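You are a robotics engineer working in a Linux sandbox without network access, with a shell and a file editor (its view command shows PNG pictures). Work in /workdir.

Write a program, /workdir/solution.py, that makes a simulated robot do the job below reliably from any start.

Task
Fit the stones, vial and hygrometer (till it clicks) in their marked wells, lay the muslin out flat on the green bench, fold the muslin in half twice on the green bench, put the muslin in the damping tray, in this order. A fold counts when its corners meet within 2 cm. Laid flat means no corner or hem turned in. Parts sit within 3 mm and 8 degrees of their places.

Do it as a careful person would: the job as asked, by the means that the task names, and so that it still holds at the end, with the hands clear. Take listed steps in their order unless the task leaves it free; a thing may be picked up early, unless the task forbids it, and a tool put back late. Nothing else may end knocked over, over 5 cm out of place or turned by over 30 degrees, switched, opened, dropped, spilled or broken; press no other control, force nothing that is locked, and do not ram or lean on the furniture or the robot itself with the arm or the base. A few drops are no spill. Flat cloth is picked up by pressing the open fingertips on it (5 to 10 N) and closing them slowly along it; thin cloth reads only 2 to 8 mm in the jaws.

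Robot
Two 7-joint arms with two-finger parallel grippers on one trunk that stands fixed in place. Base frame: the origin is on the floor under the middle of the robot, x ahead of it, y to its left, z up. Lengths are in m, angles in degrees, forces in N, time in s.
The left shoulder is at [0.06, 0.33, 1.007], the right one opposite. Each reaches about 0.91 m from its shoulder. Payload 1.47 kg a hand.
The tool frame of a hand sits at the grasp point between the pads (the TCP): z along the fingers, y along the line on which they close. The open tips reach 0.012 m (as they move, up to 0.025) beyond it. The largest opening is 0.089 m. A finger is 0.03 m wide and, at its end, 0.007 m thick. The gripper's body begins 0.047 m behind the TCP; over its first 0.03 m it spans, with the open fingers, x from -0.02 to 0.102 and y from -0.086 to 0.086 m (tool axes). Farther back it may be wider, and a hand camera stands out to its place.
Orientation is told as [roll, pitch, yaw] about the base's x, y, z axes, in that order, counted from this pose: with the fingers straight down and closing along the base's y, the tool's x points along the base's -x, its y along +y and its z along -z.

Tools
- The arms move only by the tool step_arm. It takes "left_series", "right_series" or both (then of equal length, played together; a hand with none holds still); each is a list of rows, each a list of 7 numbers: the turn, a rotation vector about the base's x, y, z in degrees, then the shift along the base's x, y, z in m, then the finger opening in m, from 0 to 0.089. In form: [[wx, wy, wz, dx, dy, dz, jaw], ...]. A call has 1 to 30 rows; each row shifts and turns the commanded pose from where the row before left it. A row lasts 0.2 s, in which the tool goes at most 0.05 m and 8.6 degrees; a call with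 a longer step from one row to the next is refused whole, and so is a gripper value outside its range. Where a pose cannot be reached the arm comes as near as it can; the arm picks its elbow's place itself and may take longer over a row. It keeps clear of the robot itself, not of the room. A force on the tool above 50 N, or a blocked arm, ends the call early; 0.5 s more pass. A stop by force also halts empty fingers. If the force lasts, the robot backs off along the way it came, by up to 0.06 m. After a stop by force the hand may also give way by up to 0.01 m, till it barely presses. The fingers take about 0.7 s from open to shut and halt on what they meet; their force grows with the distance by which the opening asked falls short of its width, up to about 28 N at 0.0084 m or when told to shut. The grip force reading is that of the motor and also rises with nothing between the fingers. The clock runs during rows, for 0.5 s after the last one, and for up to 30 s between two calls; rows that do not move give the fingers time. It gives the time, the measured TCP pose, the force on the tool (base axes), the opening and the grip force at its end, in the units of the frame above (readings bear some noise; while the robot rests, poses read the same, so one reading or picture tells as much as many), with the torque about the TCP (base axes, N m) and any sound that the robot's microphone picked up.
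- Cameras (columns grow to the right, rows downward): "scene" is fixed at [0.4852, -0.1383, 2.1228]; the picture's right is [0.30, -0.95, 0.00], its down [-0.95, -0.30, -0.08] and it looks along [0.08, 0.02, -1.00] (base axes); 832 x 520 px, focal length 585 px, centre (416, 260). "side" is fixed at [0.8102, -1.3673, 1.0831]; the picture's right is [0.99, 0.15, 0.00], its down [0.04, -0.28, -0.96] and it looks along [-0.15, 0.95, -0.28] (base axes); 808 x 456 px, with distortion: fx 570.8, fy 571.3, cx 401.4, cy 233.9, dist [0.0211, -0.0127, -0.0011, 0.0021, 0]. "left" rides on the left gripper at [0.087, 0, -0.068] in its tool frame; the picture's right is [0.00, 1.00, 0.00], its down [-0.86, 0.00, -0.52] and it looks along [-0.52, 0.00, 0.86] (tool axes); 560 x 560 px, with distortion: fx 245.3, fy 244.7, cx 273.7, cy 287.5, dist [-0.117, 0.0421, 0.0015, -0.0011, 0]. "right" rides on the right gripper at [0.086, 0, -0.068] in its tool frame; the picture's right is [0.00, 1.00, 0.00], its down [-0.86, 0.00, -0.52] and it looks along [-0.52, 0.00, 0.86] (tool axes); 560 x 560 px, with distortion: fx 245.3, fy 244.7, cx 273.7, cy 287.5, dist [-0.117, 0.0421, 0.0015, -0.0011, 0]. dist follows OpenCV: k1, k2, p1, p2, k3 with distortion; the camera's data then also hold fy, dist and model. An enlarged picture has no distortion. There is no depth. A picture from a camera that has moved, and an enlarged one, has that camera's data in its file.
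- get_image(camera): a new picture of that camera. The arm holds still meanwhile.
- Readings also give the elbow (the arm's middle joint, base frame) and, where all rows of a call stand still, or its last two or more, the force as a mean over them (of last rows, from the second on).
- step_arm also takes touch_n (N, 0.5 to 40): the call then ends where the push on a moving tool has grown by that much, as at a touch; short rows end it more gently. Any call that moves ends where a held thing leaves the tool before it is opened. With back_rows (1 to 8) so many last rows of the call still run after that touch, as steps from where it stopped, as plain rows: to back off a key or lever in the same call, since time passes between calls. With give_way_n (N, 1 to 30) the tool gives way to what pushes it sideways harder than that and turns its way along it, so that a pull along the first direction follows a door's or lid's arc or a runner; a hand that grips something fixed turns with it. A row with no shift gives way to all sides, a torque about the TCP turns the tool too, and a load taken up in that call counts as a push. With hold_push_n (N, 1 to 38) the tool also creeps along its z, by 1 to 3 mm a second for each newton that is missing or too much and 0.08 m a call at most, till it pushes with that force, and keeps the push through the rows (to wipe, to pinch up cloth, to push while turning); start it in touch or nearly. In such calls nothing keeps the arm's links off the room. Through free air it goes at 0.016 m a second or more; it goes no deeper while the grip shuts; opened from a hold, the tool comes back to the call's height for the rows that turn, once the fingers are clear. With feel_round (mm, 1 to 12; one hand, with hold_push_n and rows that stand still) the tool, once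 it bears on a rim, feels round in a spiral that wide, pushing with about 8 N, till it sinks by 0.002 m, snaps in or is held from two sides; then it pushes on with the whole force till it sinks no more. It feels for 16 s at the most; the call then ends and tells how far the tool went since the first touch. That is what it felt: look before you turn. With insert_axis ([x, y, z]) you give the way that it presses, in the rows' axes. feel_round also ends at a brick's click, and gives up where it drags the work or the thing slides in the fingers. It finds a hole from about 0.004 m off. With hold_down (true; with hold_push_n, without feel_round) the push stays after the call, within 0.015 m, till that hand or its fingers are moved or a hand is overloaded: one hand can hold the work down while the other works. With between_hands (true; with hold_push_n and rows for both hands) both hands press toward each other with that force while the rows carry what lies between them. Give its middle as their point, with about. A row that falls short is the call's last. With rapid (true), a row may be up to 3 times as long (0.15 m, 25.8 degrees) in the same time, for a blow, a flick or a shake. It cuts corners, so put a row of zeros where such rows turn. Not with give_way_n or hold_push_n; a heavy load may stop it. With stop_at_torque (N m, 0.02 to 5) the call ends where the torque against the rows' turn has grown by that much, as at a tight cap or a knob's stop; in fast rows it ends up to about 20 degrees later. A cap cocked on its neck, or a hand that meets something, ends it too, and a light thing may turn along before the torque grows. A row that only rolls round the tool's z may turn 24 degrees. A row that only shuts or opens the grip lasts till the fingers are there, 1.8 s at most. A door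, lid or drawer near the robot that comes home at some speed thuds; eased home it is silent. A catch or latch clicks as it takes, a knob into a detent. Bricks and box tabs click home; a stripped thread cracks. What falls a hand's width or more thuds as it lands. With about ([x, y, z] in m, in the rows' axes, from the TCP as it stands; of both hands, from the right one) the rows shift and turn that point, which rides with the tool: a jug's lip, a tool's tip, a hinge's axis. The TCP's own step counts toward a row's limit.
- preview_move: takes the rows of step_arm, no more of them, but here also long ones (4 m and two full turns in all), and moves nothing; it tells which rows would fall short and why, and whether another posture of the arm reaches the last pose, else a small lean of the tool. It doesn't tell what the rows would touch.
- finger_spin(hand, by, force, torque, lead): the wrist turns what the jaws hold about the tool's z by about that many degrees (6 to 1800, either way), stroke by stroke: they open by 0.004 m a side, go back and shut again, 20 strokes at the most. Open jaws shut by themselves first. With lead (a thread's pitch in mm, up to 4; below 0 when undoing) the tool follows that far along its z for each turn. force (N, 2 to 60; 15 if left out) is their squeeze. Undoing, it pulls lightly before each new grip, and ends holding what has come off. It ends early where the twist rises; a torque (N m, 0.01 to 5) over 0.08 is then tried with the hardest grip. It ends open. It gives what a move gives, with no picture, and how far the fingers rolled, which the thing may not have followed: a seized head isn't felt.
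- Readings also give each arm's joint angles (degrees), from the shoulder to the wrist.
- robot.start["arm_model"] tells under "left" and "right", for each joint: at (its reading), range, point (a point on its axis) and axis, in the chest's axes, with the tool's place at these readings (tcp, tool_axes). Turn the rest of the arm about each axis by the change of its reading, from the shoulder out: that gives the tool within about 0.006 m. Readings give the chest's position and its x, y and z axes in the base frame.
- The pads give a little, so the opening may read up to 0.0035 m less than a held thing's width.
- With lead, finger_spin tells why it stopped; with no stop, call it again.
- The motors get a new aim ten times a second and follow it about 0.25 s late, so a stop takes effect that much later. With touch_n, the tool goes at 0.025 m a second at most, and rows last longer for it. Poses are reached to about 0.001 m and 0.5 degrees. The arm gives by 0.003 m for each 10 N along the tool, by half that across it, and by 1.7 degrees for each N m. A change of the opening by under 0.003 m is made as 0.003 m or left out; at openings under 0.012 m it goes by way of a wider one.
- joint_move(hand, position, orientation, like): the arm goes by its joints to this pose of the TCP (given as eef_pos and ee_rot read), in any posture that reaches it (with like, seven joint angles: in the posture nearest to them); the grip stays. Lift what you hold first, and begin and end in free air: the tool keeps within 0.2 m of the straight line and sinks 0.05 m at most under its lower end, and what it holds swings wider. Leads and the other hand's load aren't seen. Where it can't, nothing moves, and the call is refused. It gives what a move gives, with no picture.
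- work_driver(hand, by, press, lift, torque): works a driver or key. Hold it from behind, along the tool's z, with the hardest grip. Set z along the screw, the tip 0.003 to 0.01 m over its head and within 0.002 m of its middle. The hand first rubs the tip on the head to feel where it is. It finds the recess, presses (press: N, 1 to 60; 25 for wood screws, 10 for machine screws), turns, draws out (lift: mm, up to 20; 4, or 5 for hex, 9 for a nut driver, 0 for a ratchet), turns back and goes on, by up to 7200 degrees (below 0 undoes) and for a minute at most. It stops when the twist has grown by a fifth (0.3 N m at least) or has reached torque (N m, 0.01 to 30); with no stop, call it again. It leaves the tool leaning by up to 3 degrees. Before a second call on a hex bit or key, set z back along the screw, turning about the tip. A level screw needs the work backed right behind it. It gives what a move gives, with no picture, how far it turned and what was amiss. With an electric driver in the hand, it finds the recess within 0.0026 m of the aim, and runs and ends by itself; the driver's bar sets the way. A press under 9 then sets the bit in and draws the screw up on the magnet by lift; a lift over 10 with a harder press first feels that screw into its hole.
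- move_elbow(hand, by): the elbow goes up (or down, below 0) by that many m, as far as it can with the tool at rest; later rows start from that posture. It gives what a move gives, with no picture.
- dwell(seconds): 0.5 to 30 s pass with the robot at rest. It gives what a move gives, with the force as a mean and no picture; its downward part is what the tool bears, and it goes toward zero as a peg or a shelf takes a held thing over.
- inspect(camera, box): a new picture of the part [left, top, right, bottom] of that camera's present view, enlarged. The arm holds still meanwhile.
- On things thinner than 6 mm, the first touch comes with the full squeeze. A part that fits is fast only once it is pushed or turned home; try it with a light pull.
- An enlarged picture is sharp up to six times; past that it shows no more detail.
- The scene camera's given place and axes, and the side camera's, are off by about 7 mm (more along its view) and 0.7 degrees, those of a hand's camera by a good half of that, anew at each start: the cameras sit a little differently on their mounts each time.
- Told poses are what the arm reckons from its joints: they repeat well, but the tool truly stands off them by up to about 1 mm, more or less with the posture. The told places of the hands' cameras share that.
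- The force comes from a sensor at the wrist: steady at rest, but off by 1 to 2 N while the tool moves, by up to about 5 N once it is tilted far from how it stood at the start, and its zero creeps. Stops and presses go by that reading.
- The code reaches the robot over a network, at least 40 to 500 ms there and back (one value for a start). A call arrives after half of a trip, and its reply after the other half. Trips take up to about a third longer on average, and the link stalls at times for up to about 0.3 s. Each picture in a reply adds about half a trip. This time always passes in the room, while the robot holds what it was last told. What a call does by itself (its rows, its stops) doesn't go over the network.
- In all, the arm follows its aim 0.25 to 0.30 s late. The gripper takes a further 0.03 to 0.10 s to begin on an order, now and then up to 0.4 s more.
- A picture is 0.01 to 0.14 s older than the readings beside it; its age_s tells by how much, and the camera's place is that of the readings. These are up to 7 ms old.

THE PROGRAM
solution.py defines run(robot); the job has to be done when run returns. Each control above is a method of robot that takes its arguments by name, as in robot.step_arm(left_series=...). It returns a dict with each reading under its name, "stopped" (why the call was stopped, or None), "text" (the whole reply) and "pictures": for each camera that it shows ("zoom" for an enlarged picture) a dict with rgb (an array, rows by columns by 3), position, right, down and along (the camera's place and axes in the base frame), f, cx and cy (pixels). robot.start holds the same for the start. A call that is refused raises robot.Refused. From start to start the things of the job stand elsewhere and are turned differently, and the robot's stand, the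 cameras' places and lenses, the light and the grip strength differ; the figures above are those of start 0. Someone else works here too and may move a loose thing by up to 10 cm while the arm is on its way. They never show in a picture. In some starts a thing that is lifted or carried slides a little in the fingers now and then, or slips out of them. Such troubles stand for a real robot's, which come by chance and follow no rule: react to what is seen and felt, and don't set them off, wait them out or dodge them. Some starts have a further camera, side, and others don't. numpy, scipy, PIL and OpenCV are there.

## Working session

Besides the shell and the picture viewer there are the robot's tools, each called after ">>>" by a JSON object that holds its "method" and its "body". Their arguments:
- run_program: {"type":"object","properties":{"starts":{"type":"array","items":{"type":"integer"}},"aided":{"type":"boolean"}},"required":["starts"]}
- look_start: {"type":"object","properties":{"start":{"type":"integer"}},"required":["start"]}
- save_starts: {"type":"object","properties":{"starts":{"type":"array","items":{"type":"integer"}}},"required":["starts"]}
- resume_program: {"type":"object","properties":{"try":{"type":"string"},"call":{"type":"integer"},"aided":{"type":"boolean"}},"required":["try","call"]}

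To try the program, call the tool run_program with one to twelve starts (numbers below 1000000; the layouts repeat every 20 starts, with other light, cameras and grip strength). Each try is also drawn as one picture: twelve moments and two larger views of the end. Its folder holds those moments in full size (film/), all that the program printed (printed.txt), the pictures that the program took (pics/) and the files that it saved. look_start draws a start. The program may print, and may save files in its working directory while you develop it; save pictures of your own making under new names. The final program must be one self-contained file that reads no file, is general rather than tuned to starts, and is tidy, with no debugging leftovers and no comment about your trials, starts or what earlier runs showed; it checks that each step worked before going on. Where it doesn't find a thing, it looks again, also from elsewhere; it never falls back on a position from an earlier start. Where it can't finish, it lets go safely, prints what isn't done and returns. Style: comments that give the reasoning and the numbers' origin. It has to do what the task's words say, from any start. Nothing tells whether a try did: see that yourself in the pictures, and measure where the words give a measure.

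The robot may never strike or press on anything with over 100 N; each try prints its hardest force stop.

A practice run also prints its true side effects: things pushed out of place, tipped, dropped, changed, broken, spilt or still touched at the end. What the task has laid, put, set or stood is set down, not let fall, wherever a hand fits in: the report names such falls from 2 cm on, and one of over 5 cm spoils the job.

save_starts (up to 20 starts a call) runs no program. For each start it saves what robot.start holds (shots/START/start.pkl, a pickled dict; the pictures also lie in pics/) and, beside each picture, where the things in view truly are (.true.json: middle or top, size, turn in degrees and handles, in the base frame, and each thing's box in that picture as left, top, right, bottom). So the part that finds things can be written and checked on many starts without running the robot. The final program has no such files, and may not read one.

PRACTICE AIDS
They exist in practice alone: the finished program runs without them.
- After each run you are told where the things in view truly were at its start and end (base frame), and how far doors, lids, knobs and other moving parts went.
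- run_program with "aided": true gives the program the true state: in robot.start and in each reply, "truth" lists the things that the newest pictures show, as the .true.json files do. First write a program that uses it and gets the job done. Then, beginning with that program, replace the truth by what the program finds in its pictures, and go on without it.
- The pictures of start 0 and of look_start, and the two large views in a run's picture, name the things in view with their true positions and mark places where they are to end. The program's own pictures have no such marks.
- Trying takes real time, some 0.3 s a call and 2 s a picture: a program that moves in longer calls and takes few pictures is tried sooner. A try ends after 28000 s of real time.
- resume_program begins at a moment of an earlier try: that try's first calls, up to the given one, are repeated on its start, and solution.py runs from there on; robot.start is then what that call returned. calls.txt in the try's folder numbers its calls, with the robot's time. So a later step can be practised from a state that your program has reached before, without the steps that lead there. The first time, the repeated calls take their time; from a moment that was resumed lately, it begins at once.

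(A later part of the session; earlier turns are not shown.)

```bash
cd /workdir && cat src/g_sheet.py src/h_cloth.py
```

```text
# ---------------------------------------------------------------- seeing the muslin

SIDES = np.array([0.331, 0.353])        # the muslin's two sides
CLOTH_Z = BENCH_Z + 0.002


def evenly(outline, step=0.001):
    """The outline, smoothed, running anticlockwise, with a point each millimetre."""
    line = ndimage.gaussian_filter1d(outline, 1.2, axis=0, mode='wrap')
    if np.sum(cross(line, np.roll(line, -1, 0))) < 0:
        line = line[::-1]
    line = np.vstack([line, line[:1]])
    way = np.r_[0, np.cumsum(length(np.diff(line, axis=0)))]
    return np.stack([np.interp(np.arange(0, way[-1], step), way, values) for values in line.T], -1)


def cloth_mask(place, plan, view):
    """Where the view shows the muslin, and where it could. The muslin looks 0.25 warmer than the
    bench. So do the floor and the parts, which are left out, and the tray, which is 0.14 less yellow."""
    tray = place.tray
    z = CLOTH_Z + 0.01 * (tray.floor_at(plan.places.mean((0, 1))) == BAY_Z)
    warm, yellow, shown = plan.tints(view, z, 1.2, shade=1.3)
    shown &= ndimage.binary_erosion(plan.region(place.bench), iterations=int(0.006 / plan.cell))
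    shown &= ~plan.region(tray.xy([0, WELL_V] + [0.135, 0.052] * SQUARE))
    mask = (shown & (warm > 0.12) & ((yellow > 0) | ~plan.region(tray.outline(0.03)))).astype(np.uint8)
    return cv2.morphologyEx(mask, cv2.MORPH_OPEN, np.ones((3, 3), np.uint8)) > 0, shown


class Corner:
    """A tip of the muslin's outline. `hems` point from it along the outline, backward and forward.
    The score is 1 for a sharp right angle between long straight hems, and less for a fold's end."""

    def __init__(self, outline, index):
        self.index, self.p, count = index, outline[index], len(outline)
        self.hems, middles, straight = [], [], []
        for way in (-1, 1):
            near = outline[(index + way * np.arange(4, 32)) % count]
            middles.append(near.mean(0))
            hem = np.linalg.svd(near - middles[-1])[2][0]
            self.hems.append(hem * np.sign(hem @ (middles[-1] - self.p)))
            runs = (outline[(index + way * np.arange(3, k)) % count] for k in range(20, 90, 10))
            straight.append(sum(abs(cross(r - r[0], unit(r[-1] - r[0]))).max() < 0.0015 + 4e-5 * len(r) for r in runs))
        back, forth = self.hems
        self.angle = np.degrees(np.arccos(np.clip(back @ forth, -1, 1)))
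        apex = middles[0] + back * cross(middles[1] - middles[0], forth) / (cross(back, forth) + 1e-9)
        self.blunt = length(outline[(index + np.arange(-8, 9)) % count] - apex).min()
        self.score = (np.exp(-((self.angle - 90) / 18) ** 2 - (max(self.blunt - 0.002, 0) / 0.003) ** 2)
                      * (0.45 + 0.55 * min(straight) / 7))
        self.inward = unit(outline[(index + np.arange(-45, 46)) % count].mean(0) - self.p)


def corners_of(outline):
    """The places where the outline turns left by more than 22 degrees within 14 mm."""
    before, after = outline - np.roll(outline, 14, 0), np.roll(outline, -14, 0) - outline
    turn = np.degrees(np.arctan2(cross(before, after), np.sum(before * after, 1)))
    peaks = (turn == ndimage.maximum_filter1d(turn, 41, mode='wrap')) & (turn > 22)
    return [Corner(outline, index) for index in np.flatnonzero(peaks)]


def frame_of(outline):
    """The four points, anticlockwise, where the straight lines through the outline's sides meet."""
    box = cv2.boxPoints(cv2.minAreaRect(outline.astype(np.float32))).astype(float)
    box = box if cross(box[1] - box[0], box[2] - box[1]) > 0 else box[::-1]
    lines = []
    for start, end, opposite in zip(box, np.roll(box, -1, 0), np.roll(box, 1, 0)):
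        way = unit(end - start)
        along, inward = (outline - start) @ way, (outline - start) @ left_of(way)
        side = (abs(along / length(end - start) - 0.5) < 0.36) & (inward < length(opposite - start) / 2)
        if side.sum() < 10:
            return box
        slope, offset = np.polyfit(along[side], inward[side], 1)
        lines.append((start + offset * left_of(way), way + slope * left_of(way)))
    return np.array([p + u * cross(q - p, v) / cross(u, v) for (p, u), (q, v) in zip(lines[-1:] + lines, lines)])


class Sheet:
    """The muslin as seen from above. `open` is the share of its area that shows. Of its frame,
    `gaps` tell how far the cloth stays short of each corner, `dent` how far a side strays from
    its line, and `size` the lengths of the two short and the two long sides."""

    def __init__(self, outline):
        self.outline = evenly(outline)
        self.open = area(self.outline) / SIDES.prod()
        self.corners, self.frame = corners_of(self.outline), frame_of(self.outline)
        self.centre = (self.outline.min(0) + self.outline.max(0)) / 2
        self.gaps = np.array([max(-depth_in(self.outline, p), 0) for p in self.frame])
        self.dent = max((abs(depth_in(self.frame, p)) for p in self.outline[::3]
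                         if length(self.frame - p).min() > 0.04), default=1.0)
        sides = length(np.roll(self.frame, -1, 0) - self.frame)
        self.size = np.array(sorted((sides[0::2], sides[1::2]), key=sum))

    def flat_within(self, gap):
        """Whether no corner is drawn in by more than the gap, and no hem by about as much."""
        return self.gaps.max() <= gap and self.dent <= gap and (self.size.T >= SIDES - 0.003 - gap).all()


def middles_of(sheet):
    """The middles of the sheet's near, right, far and left side."""
    middles = (sheet.frame + np.roll(sheet.frame, -1, 0)) / 2
    return np.roll(middles, -np.argmin(middles[:, 0]), 0)


# ---------------------------------------------------------------- handling the muslin

PARKED = {'left': Pose([0.40, 0.50, 1.0], 180, jaw=OPEN), 'right': Pose([0.40, -0.50, 1.0], 180, jaw=OPEN)}
LET_GO_Z = 0.762                # the shut fingertips are then 7 mm over the bench


class Pinch:
    """Both fingertips land on the cloth, `jaw` apart about `middle`, and raise a pleat as they
    close. With `draw`, the finger that `way` points to stands still and the other comes to it."""

    def __init__(self, hand, middle, way, jaw, draw=True, lean=(0, 0)):
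        self.hand, self.middle, self.way, self.jaw = hand, np.array(middle, float), unit(way), jaw
        self.draw, self.lean, self.floor, self.yaw = draw, lean, BENCH_Z, None

    @property
    def pleat(self):
        return self.middle + self.draw * self.jaw / 2 * self.way

    def pose(self, above):
        """The fingertips so far above the cloth. The hand leans only about the line on which it
        closes, so that both tips come down together."""
        shoulder, across = SHOULDER[self.hand][:2], left_of(self.way)
        farthest = max(self.middle, self.pleat, key=lambda xy: length(xy - shoulder))
        across = across if across @ (farthest - shoulder) > 0 else -across
        pose = leaned(self.hand, Pose([*farthest, 0.76 + above], self.yaw or 0, self.lean, self.jaw), across, most=30)
        z = pose.axes[:, 2]
        tips = at_height(self.middle, self.floor + 0.002 + above + 0.015 * length(z[:2]))
        return pose.but(p=tips - tip_length(self.jaw) * z)

    def way_now(self, pose):
        return toward(heading(self.way) + pose.yaw - self.yaw)


def apart(a, b):
    """Distance between two convex outlines (or lines) that don't cross."""
    return min(-depth_in(one, p) for one, two in ((a, b), (b, a)) for p in two)


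def footprint(xy, yaw):
    """What a gripper and its camera cover, seen from above."""
    return xy + np.array([[0.04, -0.09], [0.04, 0.09], [-0.125, 0.09], [-0.125, -0.09]]) @ toward(np.array([yaw, yaw + 90]))


class Handler:
    """Sees, pinches, carries and lets go of the muslin. It is worked on between the tray and the
    bench's left edge, about the line y = middle."""

    def __init__(self, place):
        self.place, self.arms, self.eyes = place, place.arms, place.eyes
        # Nearer than 0.30 m the arms would meet the trunk.
        self.near = max(place.bench[:, 0].min() + 0.04, 0.30)
        # The vial stands as high as the gripper's body comes down, which reaches 0.125 m out.
        self.vial = place.tray.well(3)
        low, high = max(place.tray.outline(0.04)[:, 1].max(), self.vial[1] + 0.115), place.bench[:, 1].max() - 0.02
        self.middle, self.room = min((low + high) / 2, max(0.1, low + 0.21)), high - low
        self.expected, self.doubted, self.misses, self.holding = None, None, 0, []
        print('band', round(low, 3), round(high, 3), 'middle', round(self.middle, 3), 'near', round(self.near, 3))  #DEV

    def risen(self, hand, z):
        now = self.arms.cmd[hand]
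        return leaned(hand, now.but(z=max(now.z, z)))

    def travel(self, goals):
        """The hands rise and go to their goals. A hand without one makes room, unless it holds the cloth."""
        free = [hand for hand in HANDS if all(pinch.hand != hand for pinch in self.holding)]
        goals = {hand: goals.get(hand, [PARKED[hand]]) for hand in free}
        for _ in range(2):
            if not self.arms.go({hand: [self.risen(hand, 0.86)] + goals[hand] for hand in free}, step=0.048):
                return True
            self.arms.go({hand: self.risen(hand, 1.0) for hand in free})
            for hand in free:
                self.arms.unwind(hand)
        return False

    def look_at(self, hand, xy):
        """Takes the camera 0.5 m above xy, but no farther out than the arm can hold it upright."""
        out = xy - SHOULDER[hand][:2]
        camera = at_height(SHOULDER[hand][:2] + unit(out) * np.clip(length(out), 0.42, 0.56), BENCH_Z + 0.5)
        self.travel({hand: [self.eyes.pose_to_see(hand, camera, at_height(xy, BENCH_Z))]})
        for each in HANDS:
            self.arms.unwind(each)

    def blob(self, view, plan):
        found = plan.outlines(cloth_mask(self.place, plan, view)[0])
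        return found[0] if found and area(found[0]) > 0.004 else None

    def search(self):
        """Looks for the muslin in wide views, over one part of the bench after another."""
        plan = Map(self.place.bench.mean(0), 0.75, 0.003)
        for hand, x, y in (('left', 0.55, 0.25), ('right', 0.55, -0.05), ('left', 0.75, 0.1), ('right', 0.7, -0.4)):
            self.look_at(hand, np.array([x, y]))
            outline = self.blob(self.eyes.look(hand), plan)
            if outline is not None:
                return outline.mean(0)
        raise Failed('the muslin was not found on the bench')

    def look(self):
        """The muslin, seen whole. The right camera is the better measured one."""
        for _ in range(5):
            xy = self.search() if self.expected is None else self.expected
            hand = 'left' if xy[1] > self.middle + 0.1 else 'right'
            self.look_at(hand, xy)
            # This part of the picture is free of the fingers.
            view = self.eyes.look(hand, [100, 10, 450, 360])
            outline = self.blob(view, Map(xy, 0.4, 0.001))
            self.expected = None if outline is None else (outline.min(0) + outline.max(0)) / 2
            if outline is not None and view.holds(view.pixel(at_height(outline, CLOTH_Z)), 6).all():
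                sheet = Sheet(outline)
                report(self, view, sheet)  #DEV
                return sheet
            print('   look again')  #DEV
        raise Failed('the muslin could not be seen whole')

    def shift_seen(self, hand, sheet, xy, half):
        """How far the sheet lies off where it was seen, by a close look round xy; None if it has moved."""
        near, wide = Map(xy, half, 0.001), Map(xy, half + 0.02, 0.001)
        mask, shown = cloth_mask(self.place, near, self.eyes.zoom(hand, at_height(xy, CLOTH_Z), 1.2 * half))
        seen, known = (np.where(m, 1, -1).astype(np.float32) for m in (mask, wide.region(sheet.outline)))
        agree = cv2.matchTemplate(known, seen * shown, cv2.TM_CCORR) / max(shown.sum(), 1)
        shifts = 0.02 - 0.001 * np.indices(agree.shape)[::-1].reshape(2, -1).T
        # Along a straight hem any shift fits; the smallest is taken.
        best = np.argmax(agree.ravel() - 2 * length(shifts))
        print('   shift', hand, (shifts[best] * 1e3).round(), agree.ravel()[best].round(2))  #DEV
        return shifts[best] if agree.ravel()[best] > 0.75 and length(shifts[best]) < 0.017 else None

    def arrange(self, pinches):
        """Chooses the yaws. Returns whether the hands reach and keep clear of the tray and each other."""
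        for pinch in pinches:
            pinch.floor = self.place.tray.floor_at(pinch.middle)
            room = depth_in(self.place.tray.outline(), pinch.middle)
            if (spare_reach(pinch.hand, pinch.pose(0.06)) < 0.018 or length(pinch.middle - self.vial) < 0.11
                    or abs(room) < 0.035 or pinch.floor == STRIP_Z or pinch.middle[0] < 0.25):
                return False
        if len(pinches) == 1:
            pinch, = pinches
            pinch.yaw = self.arms.wrist_yaw(pinch.hand, pinch.middle, heading(pinch.way) + 90,
                                            near=azimuth(pinch.hand, pinch.middle) + 180)
            return True
        left, right = pinches
        turn = wrap(90 - heading(left.pleat - right.pleat))
        if abs(turn) > 105 or apart(*(np.array([SHOULDER[p.hand][:2], p.pleat]) for p in pinches)) < 0.12:
            return False
        options = []
        for pinch, side in zip(pinches, (1, -1)):
            # The wrist has to hold the yaw here, and all along the way on which the cloth is laid.
            later = [azimuth(pinch.hand, [x, self.middle + side * y]) - turn for x in (0.3, 0.75) for y in (0.08, 0.2)]
            stops = [azimuth(pinch.hand, pinch.middle), *later]
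            yaws = heading(pinch.way) + 90 + 180 * np.arange(-2, 4)
            options.append(yaws[(yaws > max(stops) + 10) & (yaws < min(stops) + 350)])

        def room(yaws):
            return min(apart(footprint(left.pleat, yaws[0]), footprint(right.pleat, yaws[1])), 0.1)

        yaws = max(itertools.product(*options), key=lambda y: room(y) - 1e-5 * sum(abs(np.array(y) - 180)), default=None)
        if yaws is None or room(yaws) < 0.025:
            return False
        left.yaw, right.yaw = yaws
        return True

    def land(self, pinches, sheet, half=0.06, press=True):
        """Sets the fingertips on the cloth, or just over it. Returns False if it isn't where it was seen."""
        arms = self.arms
        if not self.travel({p.hand: [p.pose(0.14).but(jaw=OPEN), p.pose(0.06).but(jaw=OPEN)] for p in pinches}):
            return False
        for pinch in pinches if sheet else []:
            shift = self.shift_seen(pinch.hand, sheet, pinch.middle, half)
            if shift is not None:
                pinch.middle += shift
            elif self.doubted is None or length(self.doubted - sheet.centre) > 0.01:
                # A tall heap looks different from near by. If it is seen here again, it has not moved.
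                self.doubted = sheet.centre
                return False
        arms.go({p.hand: [p.pose(0.04), p.pose(0.012)] for p in pinches}, step=0.02)
        return not press or all(arms.touch_down(p.hand, p.pose(-0.01).z) for p in pinches)

    def pinch(self, pinches, sheet, least=0.0013, half=0.06, press=True):
        """Pinches and lifts by 3 cm. Returns whether all hold; if not, all that is held is let go.
        A ridge that already stands is taken 12 mm up, for a fingertip that grazed the flat cloth
        would drag one side in."""
        arms, more = self.arms, self.misses % 3
        for pinch in pinches:
            # After a miss the fingers take in more cloth, farther from its edge.
            pinch.jaw += 0.01 * more
            pinch.middle += 0.009 * more * pinch.draw * pinch.way
        if not self.land(pinches, sheet, half, press):
            self.let_go(smooth=True)
            return False
        paths = {}
        for pinch in pinches:
            pose, drawn = arms.cmd[pinch.hand], pinch.pleat - pinch.middle
            jaws = [pinch.jaw] * 3 + [*np.linspace(pinch.jaw, 0.014, 7)[1:], 0, 0]
            paths[pinch.hand] = [pose.but(jaw=jaw, xy=pose.xy + (1 - jaw / pinch.jaw) * drawn) for jaw in jaws]
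        arms.play(paths, **({'hold_push_n': 8 + more} if press else {}))
        arms.go({p.hand: arms.cmd[p.hand].but(z=arms.cmd[p.hand].z + 0.03) for p in pinches})
        print('   widths', [arms.width(p.hand) for p in pinches], [p.middle.round(3).tolist() for p in pinches], [round(p.yaw) for p in pinches])  #DEV
        held = all(arms.width(p.hand) > least for p in pinches)
        self.misses, self.holding = 0 if held else self.misses + 1, self.holding + pinches
        if not held:
            self.let_go(smooth=True)
        return held

    def carry(self, stations, **options):
        """Moves through the stations (a pose for each hand). If the cloth slips from a hand or an
        arm is stopped, what is still held is set down in the middle. Returns whether all went well."""
        arms, pinches = self.arms, self.holding
        stopped = arms.go({p.hand: [leaned(p.hand, each[p.hand]) for each in stations] for p in pinches}, **options)
        if not stopped and all(arms.width(p.hand) > 0.0005 for p in pinches):
            return True
        print('   LOST', stopped, [arms.width(p.hand) for p in pinches])  #DEV
        middle = np.mean([arms.cmd[p.hand].xy for p in pinches], 0)
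        over = {p.hand: arms.cmd[p.hand].but(xy=arms.cmd[p.hand].xy - middle + [0.5, self.middle], lean=(0, 0),
                                             z=max(arms.cmd[p.hand].z, 1.0)) for p in pinches}
        arms.go({hand: [arms.cmd[hand].but(z=pose.z), leaned(hand, pose), leaned(hand, pose.but(z=0.78))]
                 for hand, pose in over.items()}, step=0.03)
        self.let_go()
        self.expected = None
        return False

    def let_go(self, smooth=False, then=None):
        """Opens as the pinch closed, backward. To smooth, the fingertips press meanwhile and so
        spread the pleat, whose crease would stay otherwise; `then` is a last stroke for each hand."""
        arms, paths, pinches, self.holding = self.arms, {}, self.holding, []
        if not pinches:
            return
        for pinch in pinches:
            if smooth:
                arms.touch_down(pinch.hand, pinch.floor + 0.015, force=2.5)
            pose = arms.cmd[pinch.hand]
            back = -pinch.way_now(pose) * pinch.draw / 2
            path = [pose] * (2 if smooth else 0) + [pose.but(jaw=jaw, xy=pose.xy + jaw * back)
                                          for jaw in np.linspace(0.014, pinch.jaw + 0.004, 6)]
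            if then:
                path += [path[-1].but(xy=path[-1].xy + part * then[pinch.hand]) for part in np.linspace(0.2, 1, 5)]
            paths[pinch.hand] = path
        arms.play(paths, **({'hold_push_n': 4} if smooth else {}))
        arms.go({p.hand: self.risen(p.hand, 0.82) for p in pinches}, step=0.02)
```

```bash
cd /workdir && cat src/i_flatten.py src/j_fold.py src/k_run.py
```

```text
# ---------------------------------------------------------------- laying the muslin out

FLAT = 0.008            # the smallest tip that can be tucked in leaves a gap of 10 mm
ROUNDS = 70
ROUNDS = 28  #DEV


def hem_pinch(hand, sheet, corner, way, inward, deeper=0.0):
    """Along the hem that runs from the corner that way, the fingers' edge flush with it and the outer
    pad 8 mm from the other hem. This pleat can be spread flat again, and tucks no hem under."""
    way = unit(way)
    inward = left_of(way) * np.sign(cross(way, inward))
    along, across = (sheet.outline - corner) @ way, (sheet.outline - corner) @ inward
    hem = np.median(np.r_[0, across[(abs(along - 0.033) < 0.02) & (abs(across) < 0.04)]]) + deeper
    side = np.median(np.r_[0, along[(abs(across - hem - 0.016) < 0.008) & (abs(along) < 0.06)]])
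    return Pinch(hand, corner + (side + 0.029) * way + (hem + 0.013) * inward, way, 0.042)


def hem_pinches(sheet, left, right, deeper=0.0):
    return [hem_pinch('left', sheet, left, right - left, sheet.centre - left, deeper),
            hem_pinch('right', sheet, right, left - right, sheet.centre - right, deeper)]


def tip_pinch(hand, sheet, tip, partner):
    """A clean corner is taken by the hem that leads toward the partner. Any other tip is taken well
    behind its end, which is then free to fall open and gets no crease."""
    if tip.score > (0.6 if DEEP else 0.45):
        return hem_pinch(hand, sheet, tip.p, *sorted(tip.hems, key=lambda hem: hem @ (tip.p - partner)))
    if not DEEP: return Pinch(hand, tip.p + 0.043 * tip.inward, tip.inward, 0.05)  #DEV
    return Pinch(hand, tip.p + 0.07 * tip.inward, tip.inward, 0.05, draw=False)


class Flattener:
    """Hung from two points and dragged onto the bench, the muslin shows its true corners at the
    trailing end. Once two neighbouring corners are held, it comes down flat."""

    def __init__(self, handler):
        self.handler, self.arms, self.random = handler, handler.arms, np.random.default_rng(0)
        self.remember(np.zeros(2), [])

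    def remember(self, ahead, ends, turned_over=False):
        """The way of the last drag, and the tips that were held: their places and how they were trusted."""
        self.ahead, self.ends, self.turned_over, self.ironed = ahead, ends, turned_over, []

    def earlier(self, tip):
        return [trust for xy, trust in self.ends if length(xy - tip.p) < 0.09]

    def trust(self, sheet, tip):
        """How likely the tip is a true corner: by its shape, and because it was held as one or hung lowest."""
        lowest = self.ahead.any() and ((tip.p - sheet.outline) @ self.ahead).max() < 0.02 and tip.angle < 130
        return tip.score + (1 - tip.score) * max(0.5 * lowest, 0.6 * max(self.earlier(tip), default=0))

    def drag_out(self, sheet):
        """One hand lifts the muslin clear by a tip and drags it out aslant, into reach of both hands."""
        handler, arms = self.handler, self.arms
        tips = sorted(sheet.corners, key=lambda c: -self.trust(sheet, c) - self.random.normal(0, 0.15))
        options = [(tip_pinch(hand, sheet, tip, sheet.centre), tip.score) for hand in HANDS for tip in tips]
        options += [(Pinch(hand, sheet.outline.mean(0), way, 0.04), 0) for hand in HANDS for way in np.eye(2)]
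        pinch, trust = next((option for option in options if handler.arrange([option[0]])), (None, 0))
        if pinch is None:
            raise Failed('the muslin is out of reach')
        if not handler.pinch([pinch], sheet):
            return
        hand, held = pinch.hand, arms.cmd[pinch.hand]
        side = 1 if hand == 'left' else -1
        first = np.array([handler.near + 0.09, handler.middle - side * 0.17])
        last = np.array([handler.near + 0.34, handler.middle + side * 0.19])
        yaw = np.clip(held.yaw, azimuth(hand, last) + 60, azimuth(hand, last) + 300)
        top, end = Pose([*first, 1.22], yaw), Pose([*last, LET_GO_Z + 0.003], yaw)
        # Out of the tray it goes straight up, so as not to sweep over the vial.
        lifted = held.but(z=1.15 if pinch.floor == BAY_Z else 0.88)
        self.remember(np.zeros(2), [])
        if handler.carry([{hand: lifted}, {hand: top}], rest=2) and handler.carry([{hand: end}], step=0.035):
            handler.let_go(smooth=pinch.draw and trust > 0.45)
            handler.expected = (first + last) / 2
            self.remember(unit(last - first), [(last, trust)])
        note('one')  #DEV

    def lay(self, pinches, sheet, trusts, on_hem, turn_over=False):
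        """Hangs the muslin from both hands, draws it taut and lays it down."""
        handler, arms = self.handler, self.arms
        if not handler.pinch(pinches, sheet):
            return
        held = {hand: arms.cmd[hand] for hand in HANDS}
        line = held['left'].xy - held['right'].xy
        upper_face_stays = 1 if cross(line, sheet.outline.mean(0) - held['right'].xy) > 0 else -1
        ahead = np.array([-upper_face_stays if turn_over else upper_face_stays, 0.0])
        turn = wrap(90 - heading(line))

        def station(xy, z, span, part=1.0):
            half = toward(heading(line) + part * turn) * span / 2
            return {hand: leaned(hand, Pose([*(xy + side * half), z], held[hand].yaw + part * turn), way=(1, 0))
                    for hand, side in zip(HANDS, (1, -1))}

        taken, here, slack = held['right'].xy + line / 2, np.array([0.5, handler.middle]), length(line) - 0.012
        self.remember(np.zeros(2), [])
        rising = [station(taken + part * (here - taken), 0.85 + 0.28 * part, slack, part) for part in (0.33, 0.67, 1)]
        if not handler.carry([{hand: held[hand].but(z=0.85) for hand in HANDS}] + rising):
            return
        arms.go(station(here, 1.13, max(slack, min(0.42, handler.room - 0.04))), step=0.005, touch_n=2.5)
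        span = length(arms.cmd['left'].xy - arms.cmd['right'].xy) - 0.006
        print('   span', round(span, 3), [arms.width(h) for h in HANDS])  #DEV
        # Held by a hem, the muslin hangs by its other side; the pleats take 0.1 m of the held one.
        touch = BENCH_Z - 0.004 + SIDES[int(span + 0.1 < SIDES.mean())] - 0.03 * turn_over
        # The lower hem meets the bench on a shallow slope, so that it trails and no corner buckles
        # under. The way is 0.43 m long, so that its end drags the whole cloth straight.
        start = np.array([0.30 if ahead[0] > 0 else max(handler.near, 0.33) + 0.43, handler.middle])
        way = [(0, touch + 0.012), (0.13, touch - 0.018), (0.37, 0.80), (0.42, 0.778), (0.43, LET_GO_Z + 0.012 * turn_over)]
        if (handler.carry([station(start, 1.13, span)], rest=2)
                and handler.carry([station(start + x * ahead, z, span) for x, z in way], step=0.03)):
            ends = [(arms.cmd[hand].xy + [0, side * 0.04], trust) for hand, side, trust in zip(HANDS, (1, -1), trusts)]
            strokes = {hand: 0.01 * ahead + [0, side * 0.015] for hand, side in zip(HANDS, (1, -1))}
            handler.let_go(smooth=on_hem and not turn_over, then=strokes if on_hem and not turn_over else None)
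            handler.expected = start + 0.25 * ahead
            self.remember(ahead, ends, turn_over)
        note('flip' if turn_over else 'quart' if on_hem and abs(turn) > 60 else 'hem' if on_hem else 'rough', '>' if ahead[0] > 0 else '<')  #DEV

    def lay_by_tips(self, sheet):
        """Lays the muslin by the two tips most likely to be neighbouring corners, if the hands reach any."""
        options = []
        for a, b in itertools.permutations(sheet.corners, 2):
            distance, way = length(b.p - a.p), unit(b.p - a.p)
            if distance < 0.2 or way[1] > 0.25:
                continue
            inward = left_of(way) * np.sign(cross(way, sheet.centre - a.p))
            on_hem = (sheet.open > 0.55 and 0.27 < distance < 0.37
                      and min(a.inward @ unit(inward + way), b.inward @ unit(inward - way)) > 0.88)
            trusts = [self.trust(sheet, a), self.trust(sheet, b)]
            # Tips more than 0.4 m apart are the ends of a diagonal, and would only give a triangle.
            # The same two tips as before would give the same shape.
            score = (sum(trusts) + 2 * np.prod(trusts) * np.exp(-((distance - 0.33) / 0.04) ** 2) + 0.4 * on_hem
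                     - (distance > 0.4) - bool(self.earlier(a) and self.earlier(b))
                     + min(distance, 0.3) - 0.2 * way[1] + self.random.normal(0, 0.05))
            pinches = (hem_pinches(sheet, a.p, b.p) if on_hem
                       else [tip_pinch('left', sheet, a, b.p), tip_pinch('right', sheet, b, a.p)])
            options.append((score, pinches, trusts, on_hem))
        for _, pinches, trusts, on_hem in sorted(options, key=lambda option: -option[0]):
            if self.handler.arrange(pinches):
                print('   trusts', np.round(trusts, 2))  #DEV
                self.lay(pinches, sheet, trusts, on_hem)
                return True
        return False

    def lay_by_hem(self, sheet, mends):
        """Lays the nearly flat muslin anew. What is turned in at the hem that hangs lowest falls half
        open, and comes down flat if it was on top. If it was underneath, the muslin has to be turned
        over; that leaves the held hem folded back, so the other one is held next."""
        order = np.argsort(sheet.frame @ (self.ahead if self.ahead.any() else [1, 0]))
        trailing, leading, beside = order[:2], order[2:], np.argsort(sheet.frame[:, 1])[:2]
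        near, right, far, left = middles_of(sheet)
        depth, width = length(far - near), length(left - right)
        short = depth + width < SIDES.sum() - 0.012
        plans = [(trailing, False), (leading, False)]
        if not self.turned_over:
            if sheet.gaps[trailing].max() > FLAT or short and sheet.gaps.max() <= FLAT and mends % 2:
                plans.insert(0, (leading, True))
            # A side hem hangs lowest only after a quarter turn.
            if short and width < min(depth + 0.015, 0.345) and mends - self.quartered > 2:
                plans.insert(0, (beside, False))
        for ends, turn_over in plans:
            corners = sorted(sheet.frame[ends], key=lambda p: -p[0] if ends is beside else -p[1])
            pinches = hem_pinches(sheet, *corners, deeper=0.03 * turn_over)
            if self.handler.arrange(pinches):
                self.quartered = mends if ends is beside else self.quartered
                self.lay(pinches, sheet, [1, 1], True, turn_over)
                return True
            print('   NOHEM', ends is beside, turn_over)  #DEV
        return False

    def iron(self, sheet):
        """Wipes over a corner that is drawn in, as long as that helps. One fingertip holds the cloth
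        down while the other skims outward over the edge; tilted, the hand presses on the first alone."""
        handler, arms = self.handler, self.arms
        for index in np.argsort(-sheet.gaps):
            corner, gap = sheet.frame[index], sheet.gaps[index]
            if gap <= FLAT or any(length(p - corner) < 0.1 and before < gap + 0.003 for p, before in self.ironed):
                continue
            self.ironed.append((corner, gap))
            hems = np.array([unit(sheet.frame[k] - corner) for k in (index - 1, index - 3)])
            tip = sheet.outline[np.argmin(length(sheet.outline - corner))]
            inward = unit(np.maximum(hems @ (tip - corner), 0.001) @ hems)
            anchor = corner + 0.012 * hems.sum(0) + 0.058 * inward
            for hand in HANDS if anchor[1] > handler.middle - 0.05 else HANDS[::-1]:
                pinch = Pinch(hand, anchor, inward, 0.0, lean=-1.0 * inward)
                if handler.arrange([pinch]):
                    if handler.land([pinch], sheet, half=0.08):
                        pose = arms.cmd[hand]
                        path = [pose.but(jaw=jaw, xy=pose.xy - jaw / 2 * inward) for jaw in np.linspace(0.012, 0.08, 10)]
                        arms.play({hand: [pose] * 2 + path}, hold_push_n=8)
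                        arms.go({hand: handler.risen(hand, 0.82)}, step=0.02)
                    note('iron', '%s%s' % ('nf'[int(corner[0] > sheet.centre[0])], 'rl'[int(corner[1] > sheet.centre[1])]))  #DEV
                    return True
        return False

    def run(self, rounds):
        """Works till the muslin lies flat, and returns it as seen then."""
        best, stalls, mends, self.quartered = 0.0, 0, 0, -2
        self.remember(np.zeros(2), [])
        for _ in rounds:
            sheet = self.handler.look()
            if sheet.flat_within(FLAT):
                return sheet
            if sheet.open > 0.92 and sheet.flat_within(0.036) and sheet.dent < 0.016 and self.iron(sheet):
                continue
            if sheet.open > 0.8 and self.lay_by_hem(sheet, mends):
                best, stalls, mends = 0.0, 0, mends + 1
                continue
            stalls = 0 if sheet.open > best + 0.04 else stalls + 1
            best = max(best, sheet.open)
            if stalls >= 3 or not self.lay_by_tips(sheet):
                # Where laying gains nothing, one hand shakes the folds up anew.
                self.drag_out(sheet)
                best, stalls = 0.0, 0
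        raise Failed('the muslin would not lie flat')


# ---------------------------------------------------------------- folding the muslin

class Folder:
    """The muslin is pinched at both ends of its middle line and lifted, so that the halves hang side
    by side with their corners together, and is then laid down doubled. No corner is touched."""

    def __init__(self, handler):
        self.handler, self.arms, self.place = handler, handler.arms, handler.place

    def drape(self, turn, end, ahead, way, over):
        """Lifts the held cloth to the height `over`, turns it and takes it along `ahead` to `end`.
        The way's stations are (distance from the end, height, backward lean of the fingers)."""
        held = {p.hand: self.arms.cmd[p.hand].but(lean=p.lean) for p in self.handler.holding}
        middle, start = np.mean([pose.xy for pose in held.values()], 0), end - way[0][0] * ahead

        def station(xy, z, angle=turn, lean=0):
            rotation = toward(np.array([angle, angle + 90]))
            return {hand: Pose([*(xy + (pose.xy - middle) @ rotation), z], pose.yaw + angle, pose.lean @ rotation - lean * ahead)
                    for hand, pose in held.items()}

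        parts = np.linspace(0, 1, 2 + int(abs(turn) / 15))
        aloft = [station(middle + part * (start - middle), over, part * turn) for part in parts]
        return (self.handler.carry(aloft + [station(start, way[0][1])], step=0.03, turn=6, rest=4)
                and self.handler.carry([station(end - back * ahead, z, lean=lean) for back, z, lean in way[1:]], step=0.025))

    def lay_doubled(self, hanging):
        """Lays the hanging halves down toward the robot. Their hems meet the bench on a slope of 1 in 6,
        so that they trail and no corner buckles under. At the end the fingers lean back by 25 degrees,
        for the fold to fall onto its side. Returns the folded sheet as seen then, or None."""
        handler, cmd, touch = self.handler, self.arms.cmd, BENCH_Z + hanging
        end, ahead = np.array([handler.near + 0.09, handler.middle]), np.array([-1.0, 0])
        way = [(0.33, touch + 0.01, 0), (0.15, touch - 0.02, 0), (0.035, BENCH_Z + 0.05, 25), (0, BENCH_Z + 0.034, 25)]
        if not self.drape(wrap(90 - heading(cmd['left'].xy - cmd['right'].xy)), end, ahead, way, touch + 0.045):
            return None
        for pinch in handler.holding:
            # The finger that lies on the fold is the one to move.
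            pinch.draw, pinch.way = True, pinch.way * np.sign(pinch.way_now(cmd[pinch.hand]) @ ahead)
        handler.let_go()
        handler.expected = end - hanging / 2 * ahead
        return handler.look()

    def take_sheet(self, sheet):
        """Pinches the middles of the side hems. Returns the length that will hang, or None."""
        near, right, far, left = middles_of(sheet)
        line = unit(left - right)
        pinches = [Pinch(hand, xy, left_of(line), 0.045, draw=False)
                   for hand, xy in zip(HANDS, (left - 0.018 * line, right + 0.018 * line))]
        if self.handler.arrange(pinches) and self.handler.pinch(pinches, sheet):
            return length(far - near) / 2

    def take_strip(self, strip):
        """On two loose layers the fingers may slide the top one alone. So the right hand first lifts
        the folded edge, which raises a ridge in both, and the left hand takes that ridge's open end.
        The hands lean apart, to make room for the right one's camera."""
        near, right, far, left = middles_of(strip)
        line = unit(far - near)
        first = Pinch('right', near + 0.022 * line, left_of(line), 0.045, draw=False, lean=20 * line)
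        second = Pinch('left', far - 0.028 * line, left_of(line), 0.06, draw=False, lean=-15 * line)
        planned = first.middle.copy()
        if not (self.handler.arrange([first]) and self.handler.arrange([second])):
            return None
        first.yaw = second.yaw = 180 + heading(line)
        if self.handler.pinch([first], strip, half=0.12):
            pose = self.arms.cmd['right']
            self.handler.carry([{'right': pose.but(xy=pose.xy - 0.035 * line)}], step=0.01)
            second.middle += first.middle - planned - 0.035 * line
            if self.handler.pinch([second], None, press=False):
                return length(left - right) / 2

    def halved(self, sheet, size):
        """Whether the sheet is the rectangle of this size. Layers that miss each other by 14 mm
        make it 7 mm wider; a layer that is turned under or rumpled makes it smaller or uneven."""
        excess = sheet.size.T - np.sort(size)
        print('   excess', (excess * 1e3).round().tolist())  #DEV
        return excess.max() < 0.03 and excess.min() > -0.03 and sheet.dent < 0.02

    def fold(self, sheet, take):
        """Returns the folded sheet, or None. A missed pinch is tried again while the sheet keeps its shape."""
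        for _ in range(3):
            hanging = take(sheet)
            if hanging:
                return self.lay_doubled(hanging)
            before, sheet = sheet, self.handler.look()
            if abs(sheet.size - before.size).max() > 0.01:
                return None
        return None

    def fold_twice(self, sheet):
        """Returns the muslin folded in four, or None if a fold didn't come out true."""
        near, right, far, left = middles_of(sheet)
        depth, width = SIDES if length(left - right) > length(far - near) else SIDES[::-1]
        note('fold1')  #DEV
        strip = self.fold(sheet, self.take_sheet)
        if strip is None or not self.halved(strip, [depth / 2, width]):
            return None
        note('fold2')  #DEV
        packet = self.fold(strip, self.take_strip)
        return packet if packet is not None and self.halved(packet, SIDES / 2) else None

    def way_to_bay(self, nose, tail):
        """Stations (place, height of the fingertips) for the packet's nose, in along the bay's diagonal
        that comes from the far left. Its side corners reach 0.12 m out and have to miss the vial."""
        tray = self.place.tray
        bay, vial = tray.xy(BAY_MIDDLE), tray.well(3)
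        ahead = max(SQUARE @ tray.frame / 2 ** 0.5, key=lambda diagonal: diagonal @ toward(-120))
        beside = cross(ahead, vial - bay)
        aside = -np.sign(beside) * left_of(ahead) * max(0.145 - abs(beside), 0) * ((vial - bay) @ ahead < 0)
        # The pinch lies 45 mm behind the nose, and the packet is to end in the bay's middle.
        end = length(tail - nose) / 2 - 0.04
        # The run-up is cut short where the nose would otherwise be drawn back over the packet.
        first = next((along for along in np.arange(-0.37, -0.22, 0.01)
                      if unit(bay + along * ahead + aside - nose) @ unit(tail - nose) < 0.2), -0.22)
        return [(bay + along * ahead + part * aside, height) for along, part, height in
                ((first, 1, 0.06), (-0.1, 1, 0.06), (0.03, 0, 0.04), (end, -0.2, 0.022))]

    def stow(self, packet):
        """Takes the packet by its nose, the corner where the folds meet, and tows it over the bench and
        the rim into the bay. If it hung free, its layers would fan out."""
        handler, arms = self.handler, self.arms
        self.place.see_tray()
        for _ in range(3):
            nose, _, tail, _ = np.roll(packet.frame, -np.argmin(packet.frame.sum(1)), 0)
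            back = unit(tail - nose)
            # The outer finger lands on the bench, 3 mm lower than the inner one, and so gathers all layers.
            pinch = Pinch('right', nose + 0.02 * back, back, 0.05, lean=4 * back)
            if not handler.arrange([pinch]):
                return False
            pinch.yaw = heading(back) + 90
            if handler.pinch([pinch], packet, 0.0022):
                break
            packet = handler.look()
        else:
            return False
        pose, stations = arms.cmd['right'], []
        xy, height, rear = pose.xy, 0.06, pose.xy + 0.12 * back
        for goal, level in self.way_to_bay(nose, tail):
            for part in np.linspace(0, 1, 2 + int(length(goal - xy) / 0.03))[1:]:
                # The packet follows like a trailer 0.12 m long, and the hand turns with it.
                here = xy + part * (goal - xy)
                rear = here + 0.12 * unit(rear - here)
                z = BENCH_Z + tip_length(0) + height + part * (level - height)
                stations.append({'right': Pose([*here, z], pose.yaw + wrap(heading(rear - here) - heading(back)))})
            xy, height = goal, level
        if not handler.carry([{'right': pose.but(z=stations[0]['right'].z)}] + stations, step=0.016):
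            return False
        pinch.floor = BAY_Z
        handler.let_go(smooth=True)
        note('tray')  #DEV
        self.place.see_tray()
        handler.expected = self.place.tray.xy(BAY_MIDDLE)
        packet = handler.look()
        bay = self.place.tray.xy(BAY_MIDDLE + BAY_HALF * SQUARE)
        print('   inside', round(min(depth_in(bay, p) for p in packet.outline), 3))  #DEV
        return min(depth_in(bay, p) for p in packet.outline) > -0.004 and self.halved(packet, SIDES / 2)


# ---------------------------------------------------------------- the job

STEPS = ('fit the stones, the vial and the hygrometer', 'lay the muslin out flat', 'fold it twice', 'put it in the tray')


def withdraw(arms):
    """Sets down whatever a hand still holds, and takes both hands up, clear of the work."""
    for hand in HANDS:
        if arms.width(hand) > arms.cmd[hand].jaw + 0.001:
            arms.touch_down(hand, BENCH_Z + tip_length(0), step=0.01)
            arms.go({hand: arms.cmd[hand].but(jaw=min(arms.width(hand) + 0.02, OPEN))}, rest=2)
    arms.go({hand: leaned(hand, pose.but(z=max(pose.z, 0.95))) for hand, pose in arms.cmd.items()})


def run(robot):
    place, done = Workplace(robot), 0
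    try:
        place.survey()
        place.calibrate()
        global DEEP; DEEP = layout(place) % 2; print('layout', layout(place), 'deep', DEEP)  #DEV
        Fitter(place).run()
        place.see_tray()
        handler = Handler(place)
        flattener, folder, rounds = Flattener(handler), Folder(handler), iter(range(ROUNDS))
        # A fold that has not come out true, or has not stayed so, is made anew from the flat muslin.
        while done < len(STEPS):
            done = 1
            sheet = flattener.run(rounds)
            packet = folder.fold_twice(sheet)
            done = 2 if packet is None else 4 if folder.stow(packet) else 3
    except (Failed, robot.Refused) as reason:
        print(f'Stopped: {reason}. Not done: {"; ".join(STEPS[done:])}.')
    except Exception: import traceback; print(traceback.format_exc())  #DEV
    withdraw(place.arms)
```

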